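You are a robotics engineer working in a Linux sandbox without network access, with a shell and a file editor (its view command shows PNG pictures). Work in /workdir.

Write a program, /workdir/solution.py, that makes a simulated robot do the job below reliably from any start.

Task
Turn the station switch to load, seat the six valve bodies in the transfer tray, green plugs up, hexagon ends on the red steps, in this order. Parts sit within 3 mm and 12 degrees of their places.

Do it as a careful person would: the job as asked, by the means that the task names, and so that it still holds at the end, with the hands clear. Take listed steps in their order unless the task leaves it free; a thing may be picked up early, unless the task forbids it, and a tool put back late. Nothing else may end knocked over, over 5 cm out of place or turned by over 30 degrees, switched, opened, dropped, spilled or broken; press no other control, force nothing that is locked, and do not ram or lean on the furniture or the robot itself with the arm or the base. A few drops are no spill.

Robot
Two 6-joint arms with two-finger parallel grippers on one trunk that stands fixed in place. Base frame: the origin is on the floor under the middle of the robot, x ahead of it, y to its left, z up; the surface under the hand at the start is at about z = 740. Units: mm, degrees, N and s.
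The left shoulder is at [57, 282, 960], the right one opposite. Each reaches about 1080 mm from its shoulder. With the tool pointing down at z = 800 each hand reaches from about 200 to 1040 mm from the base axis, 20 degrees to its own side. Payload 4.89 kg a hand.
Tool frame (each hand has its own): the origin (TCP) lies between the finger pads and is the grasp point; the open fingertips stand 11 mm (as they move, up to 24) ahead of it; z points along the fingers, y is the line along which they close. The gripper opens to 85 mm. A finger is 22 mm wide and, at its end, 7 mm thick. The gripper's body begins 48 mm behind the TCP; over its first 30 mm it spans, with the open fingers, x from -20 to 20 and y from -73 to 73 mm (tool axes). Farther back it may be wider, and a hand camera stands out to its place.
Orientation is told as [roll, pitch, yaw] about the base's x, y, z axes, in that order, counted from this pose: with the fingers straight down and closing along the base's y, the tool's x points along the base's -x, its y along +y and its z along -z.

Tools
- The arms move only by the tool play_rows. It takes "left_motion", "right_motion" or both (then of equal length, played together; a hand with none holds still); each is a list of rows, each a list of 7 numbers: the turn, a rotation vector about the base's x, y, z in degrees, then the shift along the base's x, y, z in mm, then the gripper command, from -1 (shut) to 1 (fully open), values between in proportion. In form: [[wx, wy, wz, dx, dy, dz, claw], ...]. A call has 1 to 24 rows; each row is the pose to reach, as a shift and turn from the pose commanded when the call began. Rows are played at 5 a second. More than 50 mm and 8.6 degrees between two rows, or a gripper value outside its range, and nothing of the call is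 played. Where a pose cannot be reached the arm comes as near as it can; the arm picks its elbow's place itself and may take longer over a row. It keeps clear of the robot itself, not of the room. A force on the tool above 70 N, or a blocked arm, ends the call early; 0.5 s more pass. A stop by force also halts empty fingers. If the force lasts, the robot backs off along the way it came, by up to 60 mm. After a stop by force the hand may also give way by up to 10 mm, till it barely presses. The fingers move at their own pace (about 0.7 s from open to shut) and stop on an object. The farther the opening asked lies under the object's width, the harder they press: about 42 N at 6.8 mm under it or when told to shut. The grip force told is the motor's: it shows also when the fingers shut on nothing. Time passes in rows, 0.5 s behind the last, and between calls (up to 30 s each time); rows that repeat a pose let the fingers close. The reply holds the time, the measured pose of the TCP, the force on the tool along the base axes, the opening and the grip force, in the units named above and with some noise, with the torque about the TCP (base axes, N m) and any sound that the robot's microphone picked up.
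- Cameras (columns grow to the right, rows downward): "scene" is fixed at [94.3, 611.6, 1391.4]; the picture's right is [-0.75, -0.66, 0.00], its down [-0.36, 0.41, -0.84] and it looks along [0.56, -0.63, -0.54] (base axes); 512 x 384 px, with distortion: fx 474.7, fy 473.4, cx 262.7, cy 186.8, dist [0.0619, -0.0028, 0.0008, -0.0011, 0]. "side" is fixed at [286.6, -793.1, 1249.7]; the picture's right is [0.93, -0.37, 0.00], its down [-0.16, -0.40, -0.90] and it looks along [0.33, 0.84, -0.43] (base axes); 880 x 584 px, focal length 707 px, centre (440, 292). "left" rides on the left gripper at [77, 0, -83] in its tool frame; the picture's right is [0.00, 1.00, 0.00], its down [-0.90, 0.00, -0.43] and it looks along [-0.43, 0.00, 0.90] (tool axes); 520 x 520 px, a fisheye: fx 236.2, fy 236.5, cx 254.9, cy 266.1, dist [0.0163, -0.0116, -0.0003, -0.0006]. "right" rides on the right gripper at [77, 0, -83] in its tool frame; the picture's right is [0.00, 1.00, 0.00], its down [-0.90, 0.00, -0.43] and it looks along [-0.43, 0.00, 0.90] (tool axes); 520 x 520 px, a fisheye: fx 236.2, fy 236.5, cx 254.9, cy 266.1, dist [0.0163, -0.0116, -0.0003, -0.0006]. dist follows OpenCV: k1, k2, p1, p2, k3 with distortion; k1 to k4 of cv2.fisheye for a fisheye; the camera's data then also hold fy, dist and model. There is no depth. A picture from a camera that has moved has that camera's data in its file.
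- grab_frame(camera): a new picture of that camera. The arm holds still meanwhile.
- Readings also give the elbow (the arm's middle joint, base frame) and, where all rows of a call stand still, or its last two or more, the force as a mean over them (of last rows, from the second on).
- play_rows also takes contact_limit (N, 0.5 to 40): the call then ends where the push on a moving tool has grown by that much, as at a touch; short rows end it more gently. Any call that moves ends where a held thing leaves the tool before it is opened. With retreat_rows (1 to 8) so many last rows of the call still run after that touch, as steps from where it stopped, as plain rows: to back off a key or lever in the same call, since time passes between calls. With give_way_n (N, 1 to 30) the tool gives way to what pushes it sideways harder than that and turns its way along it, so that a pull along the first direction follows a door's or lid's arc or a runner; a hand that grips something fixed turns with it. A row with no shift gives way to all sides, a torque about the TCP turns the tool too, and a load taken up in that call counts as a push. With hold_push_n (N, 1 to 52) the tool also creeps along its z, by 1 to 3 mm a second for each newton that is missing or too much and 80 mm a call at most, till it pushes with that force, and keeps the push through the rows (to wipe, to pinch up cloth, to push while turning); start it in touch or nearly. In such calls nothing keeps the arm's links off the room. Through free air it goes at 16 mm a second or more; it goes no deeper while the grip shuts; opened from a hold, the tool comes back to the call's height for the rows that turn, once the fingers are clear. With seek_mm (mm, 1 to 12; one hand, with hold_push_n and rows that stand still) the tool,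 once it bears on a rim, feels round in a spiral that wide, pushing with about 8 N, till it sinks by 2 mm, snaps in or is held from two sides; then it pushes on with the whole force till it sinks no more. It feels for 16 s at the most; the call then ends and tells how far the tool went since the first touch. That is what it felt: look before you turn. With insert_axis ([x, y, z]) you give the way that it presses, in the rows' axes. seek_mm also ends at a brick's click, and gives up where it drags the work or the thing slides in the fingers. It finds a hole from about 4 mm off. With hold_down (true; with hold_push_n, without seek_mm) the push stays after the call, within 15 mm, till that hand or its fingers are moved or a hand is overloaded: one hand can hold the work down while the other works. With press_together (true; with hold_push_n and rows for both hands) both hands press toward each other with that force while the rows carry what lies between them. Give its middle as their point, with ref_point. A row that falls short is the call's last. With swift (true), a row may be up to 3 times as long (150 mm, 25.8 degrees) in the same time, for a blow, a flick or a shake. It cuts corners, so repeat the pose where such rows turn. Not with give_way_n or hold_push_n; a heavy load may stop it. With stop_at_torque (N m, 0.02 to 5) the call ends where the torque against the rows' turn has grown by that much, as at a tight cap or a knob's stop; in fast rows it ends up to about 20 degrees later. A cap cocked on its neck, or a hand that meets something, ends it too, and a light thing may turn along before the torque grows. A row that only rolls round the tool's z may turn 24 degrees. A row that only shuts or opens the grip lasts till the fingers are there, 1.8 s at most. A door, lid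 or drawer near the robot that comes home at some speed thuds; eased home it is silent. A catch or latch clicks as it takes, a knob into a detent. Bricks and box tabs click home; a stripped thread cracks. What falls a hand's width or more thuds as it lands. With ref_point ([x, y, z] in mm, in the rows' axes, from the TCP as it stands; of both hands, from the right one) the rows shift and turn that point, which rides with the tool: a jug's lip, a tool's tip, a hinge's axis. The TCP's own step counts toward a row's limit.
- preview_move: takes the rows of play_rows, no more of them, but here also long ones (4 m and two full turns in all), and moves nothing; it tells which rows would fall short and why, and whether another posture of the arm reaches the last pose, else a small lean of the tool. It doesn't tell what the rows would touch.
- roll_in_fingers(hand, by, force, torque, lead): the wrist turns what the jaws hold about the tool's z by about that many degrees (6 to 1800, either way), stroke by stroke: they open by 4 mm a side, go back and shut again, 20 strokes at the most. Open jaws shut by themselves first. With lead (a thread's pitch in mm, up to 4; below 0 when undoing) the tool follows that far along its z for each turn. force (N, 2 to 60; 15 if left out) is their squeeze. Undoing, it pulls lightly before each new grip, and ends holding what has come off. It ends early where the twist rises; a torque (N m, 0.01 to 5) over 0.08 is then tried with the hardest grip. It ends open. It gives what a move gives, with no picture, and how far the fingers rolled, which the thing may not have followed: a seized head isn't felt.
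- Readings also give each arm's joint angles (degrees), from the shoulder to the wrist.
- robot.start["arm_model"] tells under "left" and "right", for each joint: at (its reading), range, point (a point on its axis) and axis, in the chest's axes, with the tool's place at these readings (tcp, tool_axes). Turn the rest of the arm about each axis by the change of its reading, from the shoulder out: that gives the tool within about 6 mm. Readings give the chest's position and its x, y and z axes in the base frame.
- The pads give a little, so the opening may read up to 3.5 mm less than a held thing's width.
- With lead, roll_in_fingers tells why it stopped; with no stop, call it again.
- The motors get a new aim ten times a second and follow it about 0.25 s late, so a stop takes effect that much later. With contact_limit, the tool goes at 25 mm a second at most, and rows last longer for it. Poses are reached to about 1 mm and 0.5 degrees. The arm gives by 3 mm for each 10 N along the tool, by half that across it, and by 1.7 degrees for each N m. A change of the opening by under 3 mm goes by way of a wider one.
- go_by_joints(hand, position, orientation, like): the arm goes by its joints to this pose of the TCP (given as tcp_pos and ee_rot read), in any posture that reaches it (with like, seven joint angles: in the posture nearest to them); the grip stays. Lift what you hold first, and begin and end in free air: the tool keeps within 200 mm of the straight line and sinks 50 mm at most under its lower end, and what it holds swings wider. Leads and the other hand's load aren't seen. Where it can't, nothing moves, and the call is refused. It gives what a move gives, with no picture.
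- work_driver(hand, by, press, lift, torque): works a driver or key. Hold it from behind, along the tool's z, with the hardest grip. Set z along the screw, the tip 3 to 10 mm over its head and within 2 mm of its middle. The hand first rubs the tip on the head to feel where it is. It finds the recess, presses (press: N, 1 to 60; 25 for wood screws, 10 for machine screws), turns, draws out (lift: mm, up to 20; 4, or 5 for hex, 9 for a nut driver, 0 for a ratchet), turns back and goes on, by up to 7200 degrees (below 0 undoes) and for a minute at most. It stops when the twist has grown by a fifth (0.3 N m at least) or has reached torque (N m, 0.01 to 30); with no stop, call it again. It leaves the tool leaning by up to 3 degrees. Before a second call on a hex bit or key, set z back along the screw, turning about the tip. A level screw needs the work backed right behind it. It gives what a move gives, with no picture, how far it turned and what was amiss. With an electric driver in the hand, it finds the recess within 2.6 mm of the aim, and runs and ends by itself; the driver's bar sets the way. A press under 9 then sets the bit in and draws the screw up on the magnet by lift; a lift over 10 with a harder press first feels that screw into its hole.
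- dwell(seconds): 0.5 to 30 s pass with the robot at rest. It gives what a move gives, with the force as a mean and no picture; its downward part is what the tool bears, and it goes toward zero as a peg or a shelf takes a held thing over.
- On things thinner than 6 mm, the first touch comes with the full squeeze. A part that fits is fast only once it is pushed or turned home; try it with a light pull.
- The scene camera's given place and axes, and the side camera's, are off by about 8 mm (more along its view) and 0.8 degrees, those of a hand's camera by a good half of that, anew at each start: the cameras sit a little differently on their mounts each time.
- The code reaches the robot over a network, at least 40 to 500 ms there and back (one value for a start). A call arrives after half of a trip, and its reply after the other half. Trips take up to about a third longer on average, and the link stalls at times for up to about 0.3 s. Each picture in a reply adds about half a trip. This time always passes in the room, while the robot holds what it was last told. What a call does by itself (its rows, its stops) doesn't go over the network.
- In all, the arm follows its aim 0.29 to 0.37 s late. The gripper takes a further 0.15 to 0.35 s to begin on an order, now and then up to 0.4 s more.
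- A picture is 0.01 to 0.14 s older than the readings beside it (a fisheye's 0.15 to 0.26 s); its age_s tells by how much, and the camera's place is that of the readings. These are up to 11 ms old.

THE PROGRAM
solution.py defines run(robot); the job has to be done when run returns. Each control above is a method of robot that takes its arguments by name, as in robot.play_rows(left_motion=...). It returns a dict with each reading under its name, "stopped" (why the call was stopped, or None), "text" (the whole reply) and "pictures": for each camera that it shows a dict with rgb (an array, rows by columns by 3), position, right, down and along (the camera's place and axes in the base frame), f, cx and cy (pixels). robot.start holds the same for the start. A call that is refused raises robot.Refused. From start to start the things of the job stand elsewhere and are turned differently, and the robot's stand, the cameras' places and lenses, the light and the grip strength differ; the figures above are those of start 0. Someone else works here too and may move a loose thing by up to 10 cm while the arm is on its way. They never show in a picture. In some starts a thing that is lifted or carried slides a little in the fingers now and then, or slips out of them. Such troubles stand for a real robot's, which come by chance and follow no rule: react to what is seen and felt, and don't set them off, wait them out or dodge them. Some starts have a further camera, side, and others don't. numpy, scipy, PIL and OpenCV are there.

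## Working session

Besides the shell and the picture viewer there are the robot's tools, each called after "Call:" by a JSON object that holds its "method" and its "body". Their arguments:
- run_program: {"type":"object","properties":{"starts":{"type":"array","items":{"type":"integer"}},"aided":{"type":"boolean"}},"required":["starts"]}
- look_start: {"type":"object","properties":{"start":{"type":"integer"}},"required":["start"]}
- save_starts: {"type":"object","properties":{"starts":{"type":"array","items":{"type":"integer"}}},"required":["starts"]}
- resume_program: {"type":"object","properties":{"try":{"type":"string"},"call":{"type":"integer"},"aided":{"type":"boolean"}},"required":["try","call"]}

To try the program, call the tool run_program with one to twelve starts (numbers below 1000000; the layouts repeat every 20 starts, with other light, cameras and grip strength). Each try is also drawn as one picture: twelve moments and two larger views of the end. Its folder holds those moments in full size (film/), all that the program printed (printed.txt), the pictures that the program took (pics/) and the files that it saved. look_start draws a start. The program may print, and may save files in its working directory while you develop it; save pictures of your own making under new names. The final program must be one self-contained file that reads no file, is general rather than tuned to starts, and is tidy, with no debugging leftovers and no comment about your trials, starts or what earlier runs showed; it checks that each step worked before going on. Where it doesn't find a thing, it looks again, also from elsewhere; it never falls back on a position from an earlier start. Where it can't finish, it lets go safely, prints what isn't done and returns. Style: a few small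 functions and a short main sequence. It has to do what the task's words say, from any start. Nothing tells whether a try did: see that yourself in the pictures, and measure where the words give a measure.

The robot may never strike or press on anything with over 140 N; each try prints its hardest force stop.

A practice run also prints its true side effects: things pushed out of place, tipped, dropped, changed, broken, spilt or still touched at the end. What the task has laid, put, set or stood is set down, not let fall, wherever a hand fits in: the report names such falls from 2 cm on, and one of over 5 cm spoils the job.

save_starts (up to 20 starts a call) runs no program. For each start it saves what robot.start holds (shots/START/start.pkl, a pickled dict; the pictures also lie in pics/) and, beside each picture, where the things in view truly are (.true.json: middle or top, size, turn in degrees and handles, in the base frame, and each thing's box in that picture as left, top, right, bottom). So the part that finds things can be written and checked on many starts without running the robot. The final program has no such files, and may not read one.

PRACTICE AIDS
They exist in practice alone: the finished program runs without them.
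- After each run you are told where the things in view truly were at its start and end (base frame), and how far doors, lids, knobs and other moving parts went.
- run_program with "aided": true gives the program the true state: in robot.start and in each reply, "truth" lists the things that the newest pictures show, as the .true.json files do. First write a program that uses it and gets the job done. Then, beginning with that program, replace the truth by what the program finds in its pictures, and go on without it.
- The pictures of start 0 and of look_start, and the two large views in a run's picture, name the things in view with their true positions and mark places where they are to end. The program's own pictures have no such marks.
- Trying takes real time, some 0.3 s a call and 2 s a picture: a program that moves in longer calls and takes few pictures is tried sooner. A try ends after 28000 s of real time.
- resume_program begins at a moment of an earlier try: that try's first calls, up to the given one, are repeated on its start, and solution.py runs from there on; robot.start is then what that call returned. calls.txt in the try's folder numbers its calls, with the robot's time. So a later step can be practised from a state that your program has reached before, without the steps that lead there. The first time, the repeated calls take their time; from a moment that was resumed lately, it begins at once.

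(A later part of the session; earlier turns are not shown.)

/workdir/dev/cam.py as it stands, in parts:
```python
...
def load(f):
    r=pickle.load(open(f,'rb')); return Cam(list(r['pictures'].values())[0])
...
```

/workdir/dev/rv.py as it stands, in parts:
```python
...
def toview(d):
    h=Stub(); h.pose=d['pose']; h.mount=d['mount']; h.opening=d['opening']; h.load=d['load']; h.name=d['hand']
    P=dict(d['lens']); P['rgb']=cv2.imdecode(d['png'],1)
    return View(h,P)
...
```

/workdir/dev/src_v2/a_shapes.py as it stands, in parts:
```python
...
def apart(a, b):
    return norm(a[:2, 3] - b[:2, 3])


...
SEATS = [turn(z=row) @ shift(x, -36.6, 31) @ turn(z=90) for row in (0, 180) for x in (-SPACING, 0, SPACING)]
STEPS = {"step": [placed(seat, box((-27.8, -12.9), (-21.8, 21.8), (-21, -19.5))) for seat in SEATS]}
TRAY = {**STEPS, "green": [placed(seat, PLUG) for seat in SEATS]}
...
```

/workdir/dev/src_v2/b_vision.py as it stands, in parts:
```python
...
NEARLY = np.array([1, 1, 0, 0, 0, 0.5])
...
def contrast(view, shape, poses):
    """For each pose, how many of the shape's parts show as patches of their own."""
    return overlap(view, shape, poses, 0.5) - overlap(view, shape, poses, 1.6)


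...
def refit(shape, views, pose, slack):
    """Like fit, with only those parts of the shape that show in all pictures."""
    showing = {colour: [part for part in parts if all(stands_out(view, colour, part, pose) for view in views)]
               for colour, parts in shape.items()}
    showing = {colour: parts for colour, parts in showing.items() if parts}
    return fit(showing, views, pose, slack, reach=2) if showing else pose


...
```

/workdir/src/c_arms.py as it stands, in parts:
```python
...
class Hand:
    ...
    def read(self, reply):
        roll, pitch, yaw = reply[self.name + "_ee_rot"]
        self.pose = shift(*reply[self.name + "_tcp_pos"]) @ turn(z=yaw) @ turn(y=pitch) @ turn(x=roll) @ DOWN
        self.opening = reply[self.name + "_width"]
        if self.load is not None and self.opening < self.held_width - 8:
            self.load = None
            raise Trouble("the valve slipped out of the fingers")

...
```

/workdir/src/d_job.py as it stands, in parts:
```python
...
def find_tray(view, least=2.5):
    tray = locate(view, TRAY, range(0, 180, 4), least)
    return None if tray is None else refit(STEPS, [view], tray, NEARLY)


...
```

```bash
cd /workdir; cat src/a_shapes.py src/b_vision.py
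```

```text
"""Turn the station switch to LOAD, then seat the six valve bodies in the transfer tray.

Everything is found with the hand cameras, by fitting the outlines of known shapes to colour edges.
Poses are 4 x 4 matrices; units are mm, degrees and N.
"""
import contextlib
import functools
import itertools
from collections import namedtuple

import cv2
import numpy as np
from scipy.spatial import ConvexHull
from scipy.spatial.transform import Rotation

inv = np.linalg.inv
norm = np.linalg.norm


class Trouble(Exception):
    """A step did not work out."""


# ---------------------------------------------------------------- poses

def shift(x=0.0, y=0.0, z=0.0):
    pose = np.eye(4)
    pose[:3, 3] = x, y, z
    return pose


def turn(x=0.0, y=0.0, z=0.0):
    pose = np.eye(4)
    pose[:3, :3] = cv2.Rodrigues(np.radians([x, y, z]))[0]
    return pose


def nudged(pose, step):
    """The pose shifted by step[:3] and turned about its own origin by step[3:], along the outer axes."""
    moved = turn(*step[3:]) @ pose
    moved[:3, 3] = pose[:3, 3] + step[:3]
    return moved


def step_between(start, end):
    spin = Rotation.from_matrix(end[:3, :3] @ start[:3, :3].T).as_rotvec(degrees=True)
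    return np.r_[end[:3, 3] - start[:3, 3], spin]


def alike(a, b, mm, degrees):
    step = step_between(a, b)
    return norm(step[:3]) < mm and norm(step[3:]) < degrees


def placed(pose, points):
    return points @ pose[:3, :3].T + pose[:3, 3]


def unit(vectors):
    return vectors / (norm(vectors, axis=-1, keepdims=True) + 1e-12)


def apart(a, b):
    return norm(a[:2, 3] - b[:2, 3])


def upright(pose):
    return pose[2, 2] > 0.98


# ---------------------------------------------------------------- shapes, each a set of convex parts

def box(xs, ys, zs):
    return np.array(list(itertools.product(xs, ys, zs)), float)


def rings(*profile, corners=16):
    """Points on circles about the x axis, from (x, radius) pairs."""
    angles = np.arange(corners) * 2 * np.pi / corners
    return np.array([(x, r * np.cos(a), r * np.sin(a)) for x, r in profile for a in angles])


def post(x, y, *profile):
    """Like rings, about an upright axis through (x, y)."""
    return rings(*profile, corners=12)[:, [1, 2, 0]] + [x, y, 0]


def slab(half_width, *corners):
    """A polygon of (y, z) corners drawn out along x, as points along its rim."""
    rim = [np.linspace(a, b, 1 + int(norm(np.subtract(a, b)) / 9), endpoint=False)
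           for a, b in zip(corners, corners[1:] + corners[:1])]
    return np.array([(x, y, z) for y, z in np.vstack(rim) for x in (-half_width, 0, half_width)])


TABLE = 740.0
DOWN = turn(y=180)

# Valve: origin in the middle of the bore, x from the hexagon to the round end, z towards the plug.
PLUG = post(6.1, 0, (34.3, 8.3), (37.1, 8.3), (37.9, 7.5))
STEM = post(6.1, 0, (10, 8.4), (34.3, 8.4))
BARREL = rings((-13.8, 14), (-10.8, 17.8), (-3.2, 20.3), (26.6, 20.6), corners=20)
HEXAGON = np.vstack([rings((-26.6, 17.5)), rings((-25.1, 20.7), (-13.8, 20.7), corners=6)])
VALVE = {"brass": [HEXAGON, BARREL, STEM, PLUG], "green": [PLUG]}
VALVE_BULK = [rings((-27, 21.5), (0, 21.5), (27, 21.5), corners=12), post(6.1, 0, (20, 9), (38, 9))]
UPRIGHT = shift(z=21)
LEANING = [UPRIGHT @ turn(x=roll) for roll in (13, -13)]  # let go like this, a valve rights itself
TOPPLED = [*(UPRIGHT @ turn(x=roll) for roll in (60, -60, 112, -112)),
           *(shift(z=27) @ turn(y=pitch) for pitch in (90, -90))]

# Tray: origin on the table. A seat is the pose of a valve in its pocket, hexagon outwards on the red step.
SPACING = 75.8
SEATS = [turn(z=row) @ shift(x, -36.6, 31) @ turn(z=90) for row in (0, 180) for x in (-SPACING, 0, SPACING)]
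STEPS = {"step": [placed(seat, box((-27.8, -12.9), (-21.8, 21.8), (-21, -19.5))) for seat in SEATS]}
TRAY = {**STEPS, "green": [placed(seat, PLUG) for seat in SEATS]}
POCKET_MOUTHS = [placed(seat, box((-27.8, 27.8), (-21.8, 21.8), [-12.3])) for seat in SEATS]
TRAY_BULK = [box((-122, 122), (-80, 80), (0, 10)), box((-118, 118), (-70, 70), (0, 19))]

# Switch box: origin on the table under the knob. On its face x runs down the slope and z into the box.
FACE = shift(z=56) @ turn(y=-32) @ DOWN
RUN_LAMP, LOAD_LAMP = (placed(FACE, post(0, y, (0, 7.2), (-2, 7.2))) for y in (58, -58))
STRIPE = placed(FACE, box((-125, 40), (83.5, 90), [0]))
BOX = {"bright": [RUN_LAMP], "red": [STRIPE]}
BOX_BULK = [np.vstack([placed(FACE, box((-132, 47), (-93, 93), [0])), box((-40, 112), (-93, 93), [0])]),
            placed(FACE, post(0, 0, (0, 24), (-25, 24)))]
RUN_ANGLE, LOAD_ANGLE = -40, 40

# Instruction board: origin in the middle of its lower edge. On its sheet x runs upwards and y to the left.
SHEET = turn(y=-63)
BOARD = {"brass": [placed(SHEET @ shift(up, -right), box((-17, 17), (-13, 13), [0]))
                   for up in (45.3, 92.6) for right in (52, 100.4, 148.3)]
         + [placed(SHEET @ shift(up, left) @ turn(z=-29), box((-35, 35), (-12, 12), [0]))
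            for up, left in ((72.4, 53.5), (83.4, 99.1), (92.6, 146.4))]}
BOARD_PRINT = [placed(SHEET @ shift(up, left), box((0, 94), (0, 106), [0]))
               for up in (18, 112, 206) for left in (-212, -106, 0, 106)]
BOARD_BULK = [np.vstack([placed(SHEET, box((0, 300), (-212, 212), [0])), box([195], (-212, 212), [0])])]

# The robot's own trunk and shoulders, in the base frame.
TRUNK_BULK = [box((-200, 130), (-520, 520), (0, 1150))]

# Hand, in the tool's frame.
HAND_BODY = [slab(20, (-20, -47), (20, -47), (40, -80), (-40, -80)),
             slab(38, (-38, -95), (38, -95), (38, -190), (-38, -190)),
             box((-56, -32), (-18, 0, 18), (-80, -100, -120)),
             np.array([(x, y, z) for x, z in ((66, -88), (78, -83), (90, -78), (100, -100), (77, -112), (55, -112))
                       for y in (-14, 0, 14)], float)]


def fingertip(opening):
    """How far the fingertips stand ahead of the grasp point."""
    return np.interp(opening, [9, 42, 62.5, 85], [24, 22.2, 18.4, 11])


@functools.lru_cache
def fingers(opening):
    y, z = opening / 2, fingertip(opening)
    pad = slab(11, (y, z), (y + 7.5, z), (y + 13, z - 7), (y + 13, z - 38), (y, z - 38))
    links = slab(15, (y, z - 38), (y + 13, z - 38), (y + 32, z - 43), (72, -76), (60, -86), (8, -70))
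    return [part * [1, side, 1] for part in (pad, links) for side in (1, -1)]


# ---------------------------------------------------------------- pictures

# How far a fit may move a pose: along x, y and z, and about them.
ON_TABLE = np.array([30, 30, 0, 0, 0, 30.0])
ANYHOW = np.array([30, 30, 8, 15, 15, 30.0])
IN_GRIP = np.array([8, 0, 4, 0, 20, 0.0])
NEARLY = np.array([1, 1, 0, 0, 0, 0.5])
ON_MOUNT = np.array([5, 5, 5, 1, 1, 1.0])

# The pixels by which a colour ends short of its thing's outline.
INSET = {"brass": 0.35, "green": 0.15, "red": 0.3, "step": 0.3, "bright": 0}

# How well a fitted valve explains its pictures.
CLEARLY, WELL, PASSABLY = 0.74, 0.62, 0.45

Found = namedtuple("Found", "score pose")


def colours(rgb, seen):
    """For each colour: its name, its strength in each pixel, and the least strength that counts."""
    red, green, blue = cv2.split(cv2.GaussianBlur(rgb.astype(np.float32), (0, 0), 0.6))
    cast = np.clip(np.median((green / (blue + 1))[seen]) / 0.97, 0.93, 1.12)
    yellow = green - cast * blue
    yield "brass", yellow, 6 + 0.12 * green
    yield "green", np.minimum(green - red, 2.5 * yellow), 14 + 0.2 * green
    yield "red", red + blue - 2 * green, 25
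    yield "bright", np.maximum(red, green), 0.7 * np.percentile(green[seen], 70)


def colour_edges(strength, floor):
    """Where a colour is, and the points of its outline to a fraction of a pixel."""
    level = strength - np.maximum(0.5 * cv2.dilate(strength, np.ones((5, 5), np.uint8)), floor)
    points = []
    for a, b, (du, dv) in ((level[:, :-1], level[:, 1:], (1, 0)), (level[:-1], level[1:], (0, 1))):
        v, u = np.nonzero((a > 0) != (b > 0))
        part = a[v, u] / (a[v, u] - b[v, u])
        points.append(np.c_[u + part * du, v + part * dv])
    return level > 0, np.vstack(points)


def without_holes(mask, largest):
    _, labels, stats, _ = cv2.connectedComponentsWithStats((~mask).astype(np.uint8), connectivity=4)
    return mask | (stats[labels, cv2.CC_STAT_AREA] < largest)


def outline_gap(rays, parts):
    """The angle by which each ray misses the nearest convex part, negative inside; in the camera's frame."""
    gaps = []
    for points in parts:
        ahead = unit(points.sum(0))
        mirror = unit(ahead + [0, 0, 1])
        flat = (points - 2 * np.outer(points @ mirror, mirror))[:, :2] / (points @ ahead)[:, None]
        order = cv2.convexHull(flat.astype(np.float32), returnPoints=False)[:, 0]
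        gaps.append((unit(np.cross(points[np.roll(order, -1)], points[order])) @ rays.T).max(0))
    return np.min(gaps, 0)


class View:
    """One picture of a hand's fisheye camera, taken apart into colours."""

    def __init__(self, hand, picture):
        self.hand, self.lens, self.tool = hand, picture, hand.pose
        self.rays = self.rays_at(np.dstack(np.indices(picture["rgb"].shape[:2])[::-1]))
        self.hidden = self.covered(self.tool, fingers(round(hand.opening)) + HAND_BODY[:1], 3)
        self.hidden |= self.rays[..., 2] < 0.49
        self.masks, self.edges = {"hidden": self.hidden}, {}
        for colour, strength, floor in colours(picture["rgb"], ~self.hidden):
            mask, points = colour_edges(strength, floor)
            self.masks[colour] = without_holes(mask, 1200)
            inner = cv2.erode(self.masks[colour].astype(np.uint8), np.ones((3, 3))) > 0
            if colour == "red":
                inner |= cv2.dilate(self.masks["brass"].astype(np.uint8), np.ones((5, 5))) > 0
            spots = tuple(np.round(points).astype(int).T[::-1])
            self.edges[colour] = self.rays_at(points[~(self.hidden | inner)[spots]])
        self.masks["step"], self.edges["step"] = self.masks["red"], self.edges["red"]

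    @property
    def camera(self):
        return self.tool @ self.hand.mount

    def bend(self, angle):
        return 1 + angle ** 2 * np.polyval(self.lens["dist"][::-1], angle ** 2)

    def rays_at(self, pixels):
        flat = (pixels - np.array([self.lens["cx"], self.lens["cy"]])) / [self.lens["f"], self.lens["fy"]]
        angle = bent = np.minimum(norm(flat, axis=-1, keepdims=True), 1.3)
        for _ in range(3):
            angle = bent / self.bend(angle)
        return np.concatenate([unit(flat) * np.sin(angle), np.cos(angle)], -1)

    def shows(self, colour, points):
        """Whether the picture has this colour at these points of the room."""
        ray = unit(placed(inv(self.camera), points))
        angle = np.minimum(np.arccos(ray[..., 2:]), 1.3)
        flat = unit(ray[..., :2]) * angle * self.bend(angle)
        pixels = np.round(flat * [self.lens["f"], self.lens["fy"]] + [self.lens["cx"], self.lens["cy"]]).astype(int)
        u, v = np.moveaxis(np.clip(pixels, 0, np.array(self.hidden.shape[::-1]) - 1), -1, 0)
        return self.masks[colour][v, u]

    def range_to(self, pose):
        return norm(pose[:3, 3] - self.camera[:3, 3])

    def commands(self, valve):
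        """Whether a valve at this pose would be in plain sight: not hidden, not far, and not at a grazing angle."""
        near = self.range_to(valve) < min(600, 2 * (self.camera[2, 3] - TABLE))
        return near and self.shows("hidden", placed(valve, VALVE_BULK[0])).mean() < 0.25

    def gap(self, rays, pose, parts):
        """Pixels from these rays to the outline of the parts at this pose."""
        local = inv(self.camera) @ pose
        return self.lens["f"] * outline_gap(rays, [placed(local, part) for part in parts])

    def covered(self, pose, parts, margin):
        points = placed(pose, np.vstack(parts))
        mask = self.around(self.rays, points.mean(0), 20 + norm(points - points.mean(0), axis=1).max())
        mask[mask] = self.gap(self.rays[mask], pose, parts) < margin
        return mask

    def covered_by_valves(self, valves, margin):
        masks = [self.covered(valve, VALVE["brass"], margin) for valve in valves]
        return np.any([np.zeros_like(self.hidden)] + masks, 0)

    def hit(self, rays, height):
        """Where rays come down to this height."""
        camera = self.camera
        rays = rays @ camera[:3, :3].T
        return camera[:3, 3] + rays * ((height - camera[2, 3]) / np.minimum(rays[..., 2], -0.05))[..., None]

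    def around(self, rays, point, radius):
        """Which rays pass within this radius of a point."""
        local = placed(inv(self.camera), point)
        return rays @ local > (np.sqrt(local @ local - radius ** 2) if norm(local) > radius else -np.inf)

    def blobs(self, colour):
        _, _, stats, centres = cv2.connectedComponentsWithStats(self.masks[colour].astype(np.uint8))
        return self.rays_at(centres[1:][stats[1:, cv2.CC_STAT_AREA] >= 5])


# ---------------------------------------------------------------- fitting shapes to pictures

def solve(misses, slack, reach):
    """The step, of about the size of slack, that brings most misses to zero; far misses count less and less."""
    free = np.nonzero(slack)[0]
    step, springs = np.zeros(len(slack)), np.diag(slack[free] ** -2.0)
    for scale in np.geomspace(reach, 0.9, 9):
        miss = misses(step)
        slopes = np.array([(misses(step + 0.05 * probe) - miss) / 0.05 for probe in np.eye(len(slack))[free]])
        weighted = slopes / (1 + (miss / scale) ** 2) ** 2
        step[free] -= np.linalg.solve(weighted @ slopes.T + springs, weighted @ miss + springs @ step[free])
    return step


def matcher(shape, views, pose, reach):
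    """A function that tells, for any pose of the shape, how far the edges near this pose miss its outline."""
    def gap(view, rays, at, colour):
        miss = view.gap(rays, at, shape[colour])
        return INSET[colour] + (np.maximum(miss, view.gap(rays, at, POCKET_MOUTHS)) if colour == "step" else miss)

    near = [(view, view.edges[colour][abs(gap(view, view.edges[colour], pose, colour)) < 2.5 * reach], colour)
            for view in views for colour in shape]
    return lambda at: np.concatenate([gap(view, rays, at, colour) for view, rays, colour in near])


def fit(shape, views, pose, slack=ON_TABLE, reach=5, axes=np.eye(4)):
    """The pose near this one at which the shape's outline lies on the pictures' edges; slack is along the axes."""
    misses = matcher(shape, views, pose, reach)
    local = inv(axes) @ pose
    return axes @ nudged(local, solve(lambda step: misses(axes @ nudged(local, step)), slack, reach))


def anchored(view, rays, anchor, attitude, yaws):
    """Poses on the table, one for each ray and yaw, that put a point of the shape on the ray."""
    turned = np.array([shift(z=TABLE) @ turn(z=yaw) @ attitude for yaw in yaws])
    points = turned[:, :3, :3] @ anchor + turned[:, :3, 3]
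    poses = np.tile(turned, (len(rays), 1, 1, 1))
    poses[..., :3, 3] += view.hit(rays, points[0, 2])[:, None] - points
    return poses.reshape(-1, 4, 4)


def overlap(view, shape, poses, scale):
    """For each pose, how many of the shape's parts, scaled about their middles, lie on their colour."""
    total = np.zeros(len(poses))
    for colour, parts in shape.items():
        for part in parts:
            points = part.mean(0) + scale * (part - part.mean(0))[::1 + len(part) // 16]
            total += view.shows(colour, points @ poses[:, :3, :3].transpose(0, 2, 1) + poses[:, None, :3, 3]).mean(1)
    return total


def contrast(view, shape, poses):
    """For each pose, how many of the shape's parts show as patches of their own."""
    return overlap(view, shape, poses, 0.5) - overlap(view, shape, poses, 1.6)


def stands_out(view, colour, part, pose):
    return contrast(view, {colour: [part]}, pose[None])[0] > 0.3


def refit(shape, views, pose, slack):
    """Like fit, with only those parts of the shape that show in all pictures."""
    showing = {colour: [part for part in parts if all(stands_out(view, colour, part, pose) for view in views)]
               for colour, parts in shape.items()}
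    showing = {colour: parts for colour, parts in showing.items() if parts}
    return fit(showing, views, pose, slack, reach=2) if showing else pose


def within_reach(points):
    return (abs(points[..., 0] - 750) < 500) & (abs(points[..., 1]) < 750)


def locate(view, shape, yaws, least):
    """The pose of a thing on the table of which at least so many coloured parts show, or None."""
    poses = np.vstack([anchored(view, view.blobs(colour), part.mean(0), np.eye(4), yaws)
                       for colour, parts in shape.items() for part in parts])
    poses = poses[within_reach(poses[:, :3, 3])]
    if not len(poses):
        return None
    pose = fit(shape, [view], poses[contrast(view, shape, poses).argmax()], reach=3)
    return pose if contrast(view, shape, pose[None])[0] >= least else None


def likeness(view, pose):
    """How well a valve at this pose explains the picture: about 1 if it does, under 0.6 if it hardly does."""
    near = view.around(view.rays, pose[:3, 3], 48) & ~view.hidden
    rays, brass, green = view.rays[near], view.masks["brass"][near], view.masks["green"][near]
    gap = view.gap(rays, pose, VALVE["brass"]) + INSET["brass"]
    plug = view.gap(rays, pose, [PLUG]) < 0
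    if (view.camera[:3, 3] - pose[:3, 3]) @ pose[:3, 2] < 0:
        plug &= view.gap(rays, pose, [HEXAGON, BARREL, STEM]) > 0
    inside, rim = gap < 0, abs(gap) < 2
    whole = np.pi * (26 * view.lens["f"] / view.range_to(pose)) ** 2
    if inside.sum() < 0.3 * whole:
        return 0.0
    wrong_plug = (plug != green)[gap < 2].sum() / max(plug.sum(), 0.05 * whole)
    return brass[inside].mean() - (brass != inside)[rim].mean() - 0.25 * min(wrong_plug, 2)


def shows_plug(view, valve):
    """Whether the plug of a valve at this pose shows, as far as the hand does not hide it."""
    return overlap(view, {"green": [PLUG], "hidden": [PLUG]}, valve[None], 0.6)[0] > 0.3


def best_of(found):
    return max(found, key=lambda one: one.score)


def fit_valve(views, guess, slack=ON_TABLE, axes=np.eye(4)):
    pose = fit(VALVE, views, guess, slack, 1200 / views[0].range_to(guess), axes)
    return Found(np.mean([likeness(view, pose) for view in views]), pose)


def rough_likeness(views, poses):
    return sum(overlap(view, {"brass": [HEXAGON, BARREL, BARREL, STEM]}, poses, 0.95)
               + 0.5 * overlap(view, {"green": [PLUG]}, poses, 0.6) for view in views)


def unlike(poses, scores, count, degrees):
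    """The best few poses that are turned differently from each other."""
    chosen = []
    for pose in poses[np.argsort(-scores)]:
        if len(chosen) < count and not any(alike(pose, other, np.inf, degrees) for other in chosen):
            chosen.append(pose)
    return chosen


def upright_valve_at(view, ray):
    """The best fit of an upright valve on the table whose barrel lies on this ray."""
    yaws = range(0, 360, 15)
    middle = view.hit(ray, TABLE + 21)
    plugs = view.blobs("green")
    poses = np.vstack([anchored(view, ray[None], np.array([5.0, 0, 2]), UPRIGHT, yaws),
                       anchored(view, plugs[view.around(plugs, middle, 50)], PLUG.mean(0), UPRIGHT, yaws)])
    scores = rough_likeness([view], poses) - 0.1 * np.maximum(norm(middle - poses[:, :3, 3], axis=1) - 16, 0)
    return best_of(fit_valve([view], guess) for guess in unlike(poses, scores, 3, 55))


def sunk(poses):
    """How far valves at these poses would reach into the table."""
    heights = poses[..., 2, :3] @ np.vstack(VALVE_BULK).T + poses[..., 2, 3:]
    return np.maximum(TABLE - 2 - heights.min(-1), 0)


def climbed(score, middle):
    """Many poses, scattered about the middle at first, after each has climbed uphill by random steps."""
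    def shaken(poses, mm, degrees):
        turns = Rotation.from_rotvec(chance.normal(0, degrees, (len(poses), 3)), degrees=True).as_matrix()
        moved = poses.copy()
        moved[:, :3, :3] = turns @ poses[:, :3, :3]
        moved[:, :3, 3] += chance.normal(0, mm, (len(poses), 3))
        return moved

    chance = np.random.default_rng(0)
    poses = shaken(np.tile(middle, (400, 1, 1)), 10, 180)
    scores = score(poses)
    for mm in np.geomspace(8, 0.7, 70):
        tried = shaken(poses, mm, 3 * mm)
        better = (marks := score(tried)) > scores
        poses[better], scores[better] = tried[better], marks[better]
    return poses


def any_valve_near(views, place, others):
    """The best fit of a valve that lies anyhow near this place, clear of the others."""
    def score(poses):
        astray = np.maximum(norm(poses[:, :2, 3] - place[:2, 3], axis=1) - 35, 0)
        crowded = sum(np.maximum(40 - norm(poses[:, :3, 3] - other[:3, 3], axis=1), 0) for other in others)
        borrowed = sum(overlap(view, {"others": [HEXAGON, BARREL, STEM]}, poses, 0.95) for view in views)
        return rough_likeness(views, poses) - 0.6 * borrowed - 0.1 * (astray + crowded + sunk(poses))

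    def merit(valve):
        on_outline = abs(misses(valve.pose)) < 1
        return valve.score + on_outline.sum() / (1 + len(on_outline)) - 0.05 * sunk(valve.pose)

    def fitted(poses):
        return [fit_valve(views, guess, ANYHOW) for guess in unlike(poses, score(poses), 8, 30)]

    for view in views:
        view.masks["others"] = view.covered_by_valves(others, 0)
    guesses = climbed(score, shift(*place[:2, 3], TABLE + 30))
    misses = matcher(VALVE, views, guesses[score(guesses).argmax()], 12)
    best = max(fitted(guesses), key=merit)
    turned = np.array([best.pose @ turn(z=flip) @ turn(x=roll) for flip in (0, 180) for roll in range(0, 360, 20)])
    return max([best] + fitted(turned), key=merit)


def find_valves(view, blanked):
    """An upright valve fitted to each thick patch of brass in plain sight, outside the blanked pixels."""
    spots = view.hit(view.rays, TABLE + 21)
    mm_per_pixel = norm(spots - view.camera[:3, 3], axis=-1) / view.lens["f"]
    _, patches = cv2.connectedComponents((view.masks["brass"] & ~blanked).astype(np.uint8))
    brass = ~np.isin(patches, np.r_[0, np.unique(patches[~within_reach(spots)])])
    found = []
    for _ in range(12):
        thickness = cv2.distanceTransform(brass.astype(np.uint8), cv2.DIST_L2, 5) * mm_per_pixel
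        peak = np.unravel_index(thickness.argmax(), thickness.shape)
        if thickness[peak] < 11:
            break
        brass &= ~view.around(view.rays, spots[peak], 22)
        if view.commands(shift(*spots[peak])):
            valve = upright_valve_at(view, view.rays[peak])
            found.append(valve if valve.score > CLEARLY else Found(0, shift(*spots[peak])))
            brass &= ~view.covered(valve.pose, VALVE["brass"], 1)
    return found
```

```bash
cd /workdir; cat src/c_arms.py; cat dev/judge.py; cat dev/t33.py; cat dev/t38.py
```

```text
# ---------------------------------------------------------------- arms

Posture = namedtuple("Posture", "neutral wrist stretch bend")
Grasp = namedtuple("Grasp", "effort width pose")  # pose: the tool's, in the valve's frame

WRIST_RADII = (60, 65, 90)  # around the three wrist joints, from the hand inwards
WRIST_BEND = 30, 138  # of the middle one; bent further, it brings the hand up against the forearm


def opened(width):
    """The opening with which the fingers pass over so wide a part; the widest still fits between two seats."""
    return min(width + 14, 62)


class Hand:
    """One arm with its gripper and camera. The measured pose scatters about the aim, from which moves are counted."""

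    def __init__(self, robot, name):
        self.robot, self.name, self.side = robot, name, 1 if name == "left" else -1
        self.shoulder = np.add(robot.start["chest position"], [60, 420 * self.side, 0])
        self.rest = shift(420, 560 * self.side, 1100) @ DOWN
        self.claw, self.load, self.held_width = 1.0, None, 0  # load: the held valve's pose in the tool's frame
        self.read(robot.start)
        self.aim = self.pose
        lens, camera = robot.start["pictures"][name], np.eye(4)
        camera[:3] = np.c_[lens["right"], lens["down"], lens["along"], lens["position"]]
        self.mount = inv(self.pose) @ camera

    def read(self, reply):
        roll, pitch, yaw = reply[self.name + "_ee_rot"]
        self.pose = shift(*reply[self.name + "_tcp_pos"]) @ turn(z=yaw) @ turn(y=pitch) @ turn(x=roll) @ DOWN
        self.opening = reply[self.name + "_width"]
        if self.load is not None and self.opening < self.held_width - 8:
            self.load = None
            raise Trouble("the valve slipped out of the fingers")

    def send(self, control, steps, **options):
        rows = [[float(value) for value in (*step[3:], *step[:3], self.claw)] for step in steps]
        try:
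            return control(**{self.name + "_motion": rows}, **options)
        except self.robot.Refused as refusal:
            raise Trouble(refusal) from None

    def play(self, steps, **options):
        """Play rows; tells why the arm stopped early, if it did."""
        reply = self.send(self.robot.play_rows, steps, **options)
        self.aim = nudged(self.aim, steps[-1])
        try:
            self.read(reply)
        finally:
            error = step_between(self.aim, self.pose)
            lost = reply["stopped"] or "hold_push_n" in options or norm(error) > 6
            self.aim = nudged(self.aim, error * (1 if lost else 0.2))
        return reply["stopped"]

    def follow(self, poses):
        for first in range(0, len(poses), 22):
            batch = poses[first:first + 22]
            steps = [step_between(self.aim, pose) for pose in batch]
            if "fall short" in self.send(self.robot.preview_move, steps)["text"]:
                raise Trouble("the arm does not reach all along the way")
            if self.play(steps) or not alike(self.pose, batch[-1], 12, 4):
                self.read(self.robot.dwell(seconds=1))
                self.aim = self.pose
                raise Trouble("the arm was held up")

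    def slide(self, goal, row=25, **options):
        """Shift straight to the goal's place without turning."""
        step = np.r_[goal[:3, 3] - self.aim[:3, 3], 0, 0, 0]
        count = min(1 + int(norm(step) / row), 24)
        return self.play([step * n / count for n in range(1, count + 1)], **options)

    def feel(self, goal, row=8, limit=8):
        """Like slide, but slowly, and only until something is touched."""
        return self.slide(goal, row, contact_limit=limit)

    def press(self):
        """Sink until the hand bears lightly on something."""
        self.play([np.zeros(6)] * 15, hold_push_n=4.5, insert_axis=[0, 0, -1])

    def back_off(self):
        """Rise clear of everything that stands on the table."""
        if (missing := TABLE + 115 - self.pose[2, 3]) > 5:
            self.slide(shift(z=missing) @ self.pose)

    def settle(self, goal):
        self.follow(self.glide(self.aim, goal))

    def grip(self, opening):
        claw = float(np.clip((opening - 42.5) / 43, -1, 1))
        if claw != self.claw:
            self.claw = claw
            self.play([np.zeros(6)])

    @property
    def grasp(self):
        return Grasp(0, self.held_width, inv(self.load))

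    def release(self):
        self.load = None
        self.grip(opened(self.held_width))

    def look(self):
        self.read(self.robot.dwell(seconds=0.5))
        return View(self, self.robot.grab_frame(camera=self.name)["pictures"][self.name])

    def posture(self, tool):
        """The tool's pose with the last joint at zero, the three wrist joints, the arm's stretch, the wrist's bend."""
        axis = unit(tool[:3, 2])
        last = tool[:3, 3] - 242 * axis
        x, y, _ = last - self.shoulder
        pan = np.arctan2(y, x) + self.side * np.arcsin(134 / max(np.hypot(x, y), 150))
        across = np.array([-np.sin(pan), np.cos(pan), 0])
        back = unit(np.cross(across, axis))
        middle = last + 100 * back
        first = middle + 134 * self.side * across
        neutral = np.eye(4)
        neutral[:3] = np.c_[back, np.cross(axis, back), axis, tool[:3, 3]]
        bend = np.degrees(np.arccos(-self.side * across @ axis))
        return Posture(neutral, np.array([last, middle, first]), norm(first - self.shoulder), bend)

    def glide(self, start, goal):
        """Poses a row apart, along a straight line, that keep the last joint within its range."""
        rolls = [roll_of(self.posture(pose), pose) for pose in (start, goal)]

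        def at(part):
            return self.posture(start + part * (goal - start)).neutral @ turn(z=np.interp(part, [0, 1], rolls))

        probes = [at(part) for part in np.linspace(0, 1, 9)]
        rows = 8 * max(max(norm(step[:3]) / 40, norm(step[3:]) / 7) for step in map(step_between, probes, probes[1:]))
        return [at(part) for part in np.linspace(0, 1, 2 + int(rows))[1:]]

    def meets_other_arm(self, posture):
        """Whether the wrist comes near the other shoulder, or the other hand at its rest."""
        points = np.vstack([posture.wrist, posture.neutral[:3, 3]])[:, :2] * [1, -1]
        return norm(points - self.shoulder[:2], axis=1).min() < 300 or (points[:, 1] * self.side).max() > 380

    def room(self, tool, parts, obstacles, floor=TABLE):
        """The gap between the obstacles and the hand with these fingers and load; negative if out of reach."""
        posture = self.posture(tool)
        in_reach = 250 < posture.stretch < 805 and WRIST_BEND[0] < posture.bend < WRIST_BEND[1]
        if not in_reach or abs(roll_of(posture, tool)) > 171 or self.meets_other_arm(posture):
            return -np.inf
        points = np.vstack([posture.wrist, placed(tool, np.vstack(HAND_BODY + parts))])
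        gaps = np.minimum(gaps_to(obstacles, points), points[:, 2] - floor)
        return min((gaps[:3] - WRIST_RADII).min(), gaps[3:].min())

    def travel_room(self, tool, obstacles):
        load = [] if self.load is None else [placed(self.load, part) for part in VALVE_BULK]
        return self.room(tool, fingers(round(self.opening)) + load, obstacles, floor=TABLE + 65)


def roll_of(posture, tool):
    """The angle of the last joint."""
    along, across, _ = tool[:3, 0] @ posture.neutral[:3, :3]
    return np.degrees(np.arctan2(across, along))


# ---------------------------------------------------------------- the workplace

def faces_of(pose, parts):
    """Obstacles: for each convex part, the planes that bound it."""
    return [np.unique(ConvexHull(part).equations.round(4), axis=0) @ inv(pose) for part in parts]


def gaps_to(obstacles, points):
    """How far each point is from the nearest obstacle, negative inside."""
    return np.min([(faces[:, :3] @ points.T + faces[:, 3:]).max(0) for faces in obstacles], 0)


class Bench:
    """The two hands, and where things were last seen."""

    def __init__(self, robot):
        self.hands = self.right, self.left = Hand(robot, "right"), Hand(robot, "left")
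        self.tray = self.box = self.board = None
        self.seated, self.loose, self.unclear = [], [], []  # valves; of the unclear ones only the place is known
        self.misses = []  # poses of the tool at which picking up went wrong

    @property
    def valves(self):
        return self.seated + self.loose + self.unclear

    @property
    def seats(self):
        return [self.tray @ seat for seat in SEATS]

    def enter(self, valve):
        in_place = any(alike(valve, seat, 2.6, 7) for seat in self.seats)
        (self.seated if in_place else self.loose).append(valve)

    def obstacles(self, without=None):
        things = [(shift(), TRUNK_BULK), (self.tray, TRAY_BULK), (self.box, BOX_BULK), (self.board, BOARD_BULK)]
        things += [(valve, VALVE_BULK) for valve in self.valves if valve is not without]
        return [faces for pose, parts in things if pose is not None for faces in faces_of(pose, parts)]

    def over_tray(self, pose):
        return bool(np.all(abs((inv(self.tray) @ pose)[:2, 3]) < [140, 98]))

    def open_seats(self, without=None):
        """The empty seats; a row that has been begun is filled first."""
        rows = self.seats[:3], self.seats[3:]
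        others = [valve for valve in self.valves if valve is not without]
        rows = [[seat for seat in row if all(apart(seat, other) > 60 for other in others)] for row in rows]
        return min(rows, key=lambda row: len(row) or 4) if len(rows[0]) != len(rows[1]) else rows[0] + rows[1]

    def free_spots(self, without=None):
        """Places on the table with room around them and away from its edge, those near the middle first."""
        spots = box(range(520, 880, 40), range(-440, 300, 40), [TABLE])
        gaps = gaps_to(self.obstacles(without), spots + [0, 0, 10])
        costs = norm((spots[:, :2] - [700, -140]) * [2, 1], axis=1) + 8 * np.maximum(110 - gaps, 0)
        return [shift(*spots[n]) for n in np.argsort(costs)[:6] if gaps[n] > 50]

    def go(self, hand, goal):
        """Move the hand to the goal by the lowest way that is clear of everything, or gains room until it is."""
        obstacles = self.obstacles()
        margin = np.clip(min(hand.travel_room(end, obstacles) for end in (hand.aim, goal)) - 2, 0, 15)
        detours = [[shift(600, y, 1020) @ DOWN] for y in (150 * hand.side, hand.aim[1, 3], goal[1, 3])]
        for via, height in itertools.product([[], *detours, detours[1] + detours[2]], (0, 920, 990, 1070)):
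            ends = [shift(z=max(height - pose[2, 3], 0)) @ pose for pose in (hand.aim, goal)]
            stops = [hand.aim, ends[0], *via, ends[1], goal]
            path = [pose for a, b in zip(stops, stops[1:]) if not np.allclose(a, b) for pose in hand.glide(a, b)]
            rooms = (hand.travel_room(pose, obstacles) for pose in [hand.aim] + path)
            if all(room > min(margin, before) for before, room in itertools.pairwise(rooms)):
                return hand.follow(path)
        raise Trouble("there is no clear way for the hand")

    def park(self, hand):
        if not alike(hand.pose, hand.rest, 20, 10):
            self.go(hand, hand.rest)

    def travel(self, hand, goal):
        self.park(self.left if hand is self.right else self.right)
        self.go(hand, goal)

    def look_at(self, hand, place, bearing=0, aside=0):
        """A picture of a place from above or from a little aside, as steep and near as the arm can come."""
        hand.grip(85)
        obstacles = self.obstacles()
        x, y, _ = place[:3, 3] - hand.shoulder
        outward = shift(*place[:2, 3], TABLE) @ turn(z=np.degrees(np.arctan2(y, x)))
        stands = itertools.product(range(0, 50, 8), (150, 190, 230, 300))
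        for tilt, distance in sorted(stands, key=lambda stand: 3 * stand[0] + stand[1]):
            tool = outward @ turn(y=-tilt) @ turn(z=bearing) @ DOWN @ shift(-50, aside, -distance)
            if hand.travel_room(tool, obstacles) > 15:
                self.travel(hand, tool)
                return hand.look()
        raise Trouble("a place cannot be looked at from close by")

    def overviews(self, hand):
        """Pictures of the table from one high place after another."""
        hand.grip(85)
        for x, y, tilt in ((620, 170, 10), (740, 350, 15), (720, 0, 20), (520, 380, 0), (520, 0, 0), (640, -200, 15)):
            self.travel(hand, shift(x, y * hand.side, 1070) @ turn(y=-tilt) @ DOWN)
            yield hand.look()


import sys,re,numpy as np
# lines: "start tx ty tyaw | x y z yaw ; ..." or the raw "truly, at the end" text
for line in sys.stdin:
    if not line.strip(): continue
    name,rest=line.split(':',1); N=np.array(re.findall(r'-?\d+\.?\d*',rest),float); tx,ty,ta=N[:3]; V=N[3:].reshape(-1,4)
    c,s=np.cos(np.radians(ta)),np.sin(np.radians(ta))
    S=[(tx+c*k*x-s*k*-36.6,ty+s*k*x+c*k*-36.6,779,ta+90+(180 if k<0 else 0)) for k in(1,-1) for x in(-75.8,0,75.8)]
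    S=np.array(S); idx=[np.linalg.norm(S[:,:3]-v[:3],axis=1).argmin() for v in V]
    d=np.linalg.norm(S[idx,:3]-V[:,:3],axis=1); a=abs((S[idx,3]-V[:,3]+180)%360-180)
    print(name,'OK ' if len(set(idx))==6 and d.max()<3 and a.max()<12 else 'BAD','mm',d.round(1),'deg',a.round())
exec(open('dev/rv.py').read())
D=pickle.load(open('runs/026_start1399/views.pkl','rb'))
for n,d in enumerate(D):
    if d['load'] is None or d['pose'][2,3]<835: continue
    b=Bench.__new__(Bench); b.tray=d['tray']; v=toview(d)
    seat=min(b.seats,key=lambda s:apart(s,d['pose']))
    if apart(seat,d['pose'])>70: continue
    try: s=find_seat(b,v,seat); print(n,'tray moved',round(apart(b.tray,d['tray']),1),'seat moved',round(apart(s,seat),1))
    except Trouble as e: print(n,e)
exec(open('dev/rv.py').read())
D=pickle.load(open('runs/034_start62139/views.pkl','rb'))
for n in (108,109):
    d=D[n]; v=toview(d); T=D[107]['tray']; t=find_tray(v,-9)
    print(n,'known contrast',contrast(v,TRAY,T[None]),'found',None if t is None else (t[:2,3],yaw(t),contrast(v,TRAY,t[None])),'known',T[:2,3],yaw(T))
```

```bash
cd /workdir; cat dev/rv.py dev/log.py; ls runs | tr '\n' ' '; ls runs/*/views.pkl | wc -l; nproc
```

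```text
exec(open('/workdir/dev/off.py').read())
def loadviews(run):
    return pickle.load(open(glob.glob(f'/workdir/runs/{run}*/views.pkl')[0],'rb'))
def toview(d):
    h=Stub(); h.pose=d['pose']; h.mount=d['mount']; h.opening=d['opening']; h.load=d['load']; h.name=d['hand']
    P=dict(d['lens']); P['rgb']=cv2.imdecode(d['png'],1)
    return View(h,P)
def crop(view,im,pose,k,r):
    ray=unit(placed(inv(view.camera),pose[:3,3])); a=np.arccos(ray[2]); f=unit(ray[:2])*a*view.lens['f']+[view.lens['cx'],view.lens['cy']]
    u,v=(f*k).astype(int); im=cv2.copyMakeBorder(im,r,r,r,r,0); return im[v:v+2*r,u:u+2*r]
def sheet(ims,n,path='/workdir/m.png'):
    ims=ims+[np.zeros_like(ims[0])]*(-len(ims)%n)
    cv2.imwrite(path,np.vstack([np.hstack(ims[i:i+n]) for i in range(0,len(ims),n)])[...,::-1])
def maskedges(view,im,k):
    for c,col in (('brass',(0,255,255)),('green',(255,255,0))):
        r=view.edges[c]; a=np.arccos(r[:,2:]); p=unit(r[:,:2])*a*view.bend(a)*[view.lens['f'],view.lens['fy']]+[view.lens['cx'],view.lens['cy']]
        p=np.round((p+.5)*k-.5).astype(int).clip(0,im.shape[0]-1); im[p[:,1],p[:,0]]=col
    return im


# ================= development logging
import pickle, time, traceback
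np.set_printoptions(precision=1, suppress=True, linewidth=200)
LOG = dict(n=0, calls=0, t=0, truth=None, views=[], bench=None)
def _yaw(T): return np.degrees(np.arctan2(T[1, 0], T[0, 0]))
def _fmt(T): return f"({T[0,3]:.1f},{T[1,3]:.1f},{T[2,3]:.1f} y{_yaw(T):.1f} t{np.degrees(np.arccos(np.clip(abs(T[2,2]),0,1))) if T[2,2]<-.45 and 0 else np.degrees(np.arccos(np.clip(T[2,2],-1,1))):.1f})"
def _tv(T):
    if not LOG['truth']: return ''
    c = placed(T, np.array([0, 0, 8.5])); V = [t for t in LOG['truth'] if 'valve' in t['name']]
    if not V: return ''
    t = min(V, key=lambda t: norm(c - t['centre']))
    return f" err{c - t['centre']} dy{(_yaw(T) - t['yaw'] + 180) % 360 - 180:.1f} tt{t['tilt']}"
_f = []
def say(*a):
    if not _f: _f.append(open('log.txt', 'w'))
    print(f"[{LOG['t']:.0f}s c{LOG['calls']} p{LOG['n']}]", *a, flush=True, file=_f[0])
class Spy:
    def __init__(s, r): s.r = r; s.start = r.start; s.Refused = r.Refused
    def __getattr__(s, k):
        def f(**kw):
            r = getattr(s.r, k)(**kw); LOG['calls'] += 1; LOG['t'] = r.get('time', LOG['t'])
            if k == 'play_rows': LOG['text'] = r['text']
            if k == 'preview_move':
                if 'every row' not in r['text']: say('PREVIEW', r['text'][:200])
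                return r
            if k == 'grab_frame': LOG['truth'] = r.get('truth')
            heard = [l for l in r['text'].split('\n') if 'heard' in l]
            if r.get('stopped') or heard:
                h = 'left' if 'left_motion' in kw else 'right'
                say('   ', k, 'feel' if 'contact_limit' in kw else '', (r.get('stopped') or '')[:110], heard or '', r[h + '_tcp_pos'], 'F', r[h + '_ft_force'], 'w', r[h + '_width'], r[h + '_grip_force'])
            return r
        return f
_look = Hand.look
def look(self):
    v = _look(self); b = LOG['bench']
    LOG['views'].append(dict(hand=self.name, pose=self.pose, mount=self.mount, opening=self.opening, load=self.load, call=LOG['calls'], truth=LOG['truth'],
        lens={k: x for k, x in v.lens.items() if k != 'rgb'}, png=cv2.imencode('.png', v.lens['rgb'])[1], tray=b.tray, box=b.box, board=b.board,
        loose=list(b.loose), seated=list(b.seated), unclear=list(b.unclear)))
    LOG['n'] += 1
    return v
Hand.look = look
_binit = Bench.__init__
def binit(self, r): _binit(self, r); LOG['bench'] = self
Bench.__init__ = binit
def wrapf(name, after):
    f = globals().get(name)
    if f is None: return
    def g(*a, **k):
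        t0 = time.process_time(); old = [getattr(x, 'load', None) for x in a]
        try: r = f(*a, **k)
        except Trouble as e:
            say(name, 'TROUBLE', e); raise
        s = after(r, a, old)
        if s is not None: say(name, s, f'cpu {time.process_time() - t0:.1f}')
        return r
    globals()[name] = g
def _tray():
    b = LOG['bench']; t = [t for t in LOG['truth'] or [] if 'tray' in t['name']]
    return _fmt(b.tray) + (f" true {t[0]['centre'][:2]} {t[0]['yaw']}" if t else '')
_lst = lambda L: ' '.join(f'{_fmt(v)}{_tv(v)}' for v in L)
wrapf('find_station', lambda r, a, o: f"tray {_tray()} box {_fmt(a[0].box)} board {_fmt(a[0].board)}")
wrapf('calibrate', lambda r, a, o: f"{a[1].name} mount {a[1].mount[:3,3]} tray {_tray()}")
wrapf('turn_switch', lambda r, a, o: f"box {_fmt(a[0].box)}")
wrapf('take_stock', lambda r, a, o: f'seated {len(a[0].seated)} unclear {[p[:2,3].round().tolist() for p in a[0].unclear]} loose ' + _lst(a[0].loose))
wrapf('check_tray', lambda r, a, o: f"tray {_tray()} seated " + ' '.join(f"{min((step_between(np.eye(4), inv(a[0].tray @ s) @ v) for s in SEATS), key=norm)}" for v in a[0].seated + list(filter(a[0].over_tray, a[0].loose))) + f" n{len(a[0].seated)}")
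wrapf('plan', lambda r, a, o: 'NONE' if r is None else f"{r.hand.name} valve {_fmt(r.valve)} grasp w{r.grasp.width} x{(r.grasp.pose @ [0,0,15,1])[0]:.0f} cost{r.cost:.0f} tilt{np.degrees(np.arccos(np.clip(-(r.valve @ r.grasp.pose)[2,2],-1,1))):.0f} -> {_fmt(r.target)}")
wrapf('pick_up', lambda r, a, o: f"width {a[1].opening}")
wrapf('check_grip', lambda r, a, o: f"fit {step_between(o[0], inv(a[0].pose) @ (q := fit_valve([a[1]], a[0].pose @ o[0], IN_GRIP, a[0].pose)).pose)} {q.score:.2f} w{a[0].opening} change {step_between(o[0], a[0].load)} like {likeness(a[1], a[0].pose @ a[0].load):.2f}{_tv(a[0].pose @ a[0].load)}")
_follow = Hand.follow
def follow(self, poses):
    try: _follow(self, poses)
    except Trouble as e:
        if 'held' in str(e): say('HELDUP', self.name, self.pose[:3, 3], 'miss', step_between(poses[-1], self.pose), len(poses), 'roll', round(roll_of(self.posture(self.pose), self.pose)), 'stretch', round(self.posture(self.pose).stretch), [l for l in LOG['text'].split('\n') if 'joint angles' in l or 'reach' in l or 'stopped' in l])
        raise
Hand.follow = follow
_go = Bench.go
def go(self, hand, goal):
    try: _go(self, hand, goal)
    except Trouble as e:
        if 'clear way' in str(e): say('NOWAY', hand.name, _fmt(hand.aim), hand.travel_room(hand.aim, self.obstacles()), _fmt(goal), hand.travel_room(goal, self.obstacles()), 'board', _fmt(self.board))
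        raise
Bench.go = go
_press = Hand.press
def press(self):
    _press(self); b = LOG['bench']; v = self.pose @ self.load; seat = min((b.tray @ s for s in SEATS), key=lambda s: apart(s, v))
    say('    press', step_between(np.eye(4), inv(seat) @ v) if b.over_tray(v) else _fmt(v), 'w', self.opening)
Hand.press = press
wrapf('survey', lambda r, a, o: None)
wrapf('put_aside', lambda r, a, o: 'ASIDE')
wrapf('set_down', lambda r, a, o: f"tray {_tray()}")
def _any(r, a, o):
    LOG['views'][-1]['search'] = (a[1], a[2], tuple(r))
    return f"at {a[1][:2,3]} score {r.score:.2f} {_lst([r.pose])} each {[round(float(likeness(v, r.pose)), 2) for v in a[0]]}"
wrapf('any_valve_near', _any)
_run = run
def run(robot):
    try: _run(Spy(robot))
    except Exception: traceback.print_exc(); raise
    finally:
        say('end cpu', round(time.process_time())); pickle.dump(LOG['views'], open('views.pkl', 'wb'))
002_start0 003_start0 004_start10 005_start0 006_start0 007_start0 008_start0 009_start0 010_start10 011_start1 011_start13 011_start2 011_start3 012_start2 012_start4 012_start5 012_start6 013_start10 014_start11 014_start2 014_start6 014_start7 014_start8 014_start9 019_start11 019_start33 019_start42 019_start77 019_start8 019_start89 020_start0 021_start33 022_start14 022_start15 022_start16 022_start17 022_start33 022_start7 023_start12 023_start15 023_start18 023_start19 023_start22 023_start53 024_start12 024_start19 024_start20 024_start21 024_start23 024_start24 025_start1000 025_start1021 025_start1042 025_start1063 025_start1084 025_start1105 025_start1126 025_start1147 025_start1168 025_start1189 026_start1210 026_start1231 026_start1252 026_start1273 026_start1294 026_start1315 026_start1336 026_start1357 026_start1378 026_start1399 027_start52000 027_start52022 027_start52044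 027_start52066 027_start52088 027_start52111 027_start52133 027_start52155 027_start52177 027_start52199 028_start52022 029_start52022 030_start52022 031_start2 032_start52022 032_start52066 032_start52088 033_start61002 033_start61028 033_start61046 033_start61073 033_start61094 033_start61118 033_start61121 033_start61145 034_start61145 034_start62003 034_start62027 034_start62049 034_start62070 034_start62092 034_start62116 034_start62139 66
2
```

```bash
cd /workdir; cat > dev/t39.py <<'EOF'
exec(open('dev/rv.py').read())
import sys
rows=[]
for f in sorted(glob.glob('runs/02[56]*/views.pkl')+glob.glob('runs/03[34]*/views.pkl'))[int(sys.argv[1])::2]:
    D=pickle.load(open(f,'rb'))
    for n,d in enumerate(D):
        if d['load'] is None or d['pose'][2,3]<835: continue
        T=d['tray']; seat=min([T@s for s in SEATS],key=lambda s:apart(s,d['pose']))
        if apart(seat,d['pose'])>70: continue
        v=toview(d); t=find_tray(v,-9)
        k=refit(STEPS,[v],T,NEARLY)
        ck=contrast(v,TRAY,k[None])[0]
        if t is None: print(f,n,'none',ck); continue
        ct=contrast(v,TRAY,t[None])[0]
        rows.append((ck,ct,apart(t,T),apart(k,T),apart(k,t)))
        if apart(t,T)>1.5 or ck<2: print(f.split('/')[1],n,'known %.2f found %.2f  found-old %.1f refit-old %.1f'%rows[-1][:4])
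R=np.array(rows); print(len(R),'known pct',np.percentile(R[:,0],[0,1,5,50]),'diff pct',np.percentile(R[:,1]-R[:,0],[0,50,95,99,100]),'refit vs found',np.percentile(R[:,4],[50,90,95,99]))
EOF
(timeout 550 python3 dev/t39.py 0 > /tmp/a0.txt 2>&1 &) ; timeout 550 python3 dev/t39.py 1 > /tmp/a1.txt 2>&1; sleep 15; cat /tmp/a0.txt /tmp/a1.txt
```

```text
033_start61046 125 known 5.00 found 5.08  found-old 2.2 refit-old 2.1
033_start61046 126 known 3.83 found 4.00  found-old 1.8 refit-old 1.1
033_start61094 109 known 3.25 found 3.25  found-old 75.7 refit-old 0.2
120 known pct [2.88 3.33 4.25 5.  ] diff pct [-0.08  0.    0.08  0.16  0.17] refit vs found [0.01 0.13 0.19 0.74]
026_start1399 41 known 4.00 found 3.92  found-old 76.2 refit-old 0.9
026_start1399 42 known 2.96 found 3.79  found-old 75.9 refit-old 0.5
034_start62139 108 known 1.83 found 2.00  found-old 164.1 refit-old 0.0
034_start62139 109 known 1.33 found 5.83  found-old 164.5 refit-old 0.0
113 known pct [1.33 1.97 4.15 5.  ] diff pct [-0.08  0.    0.    0.75  4.5 ] refit vs found [  0.01   0.08   0.21 153.6 ]
```

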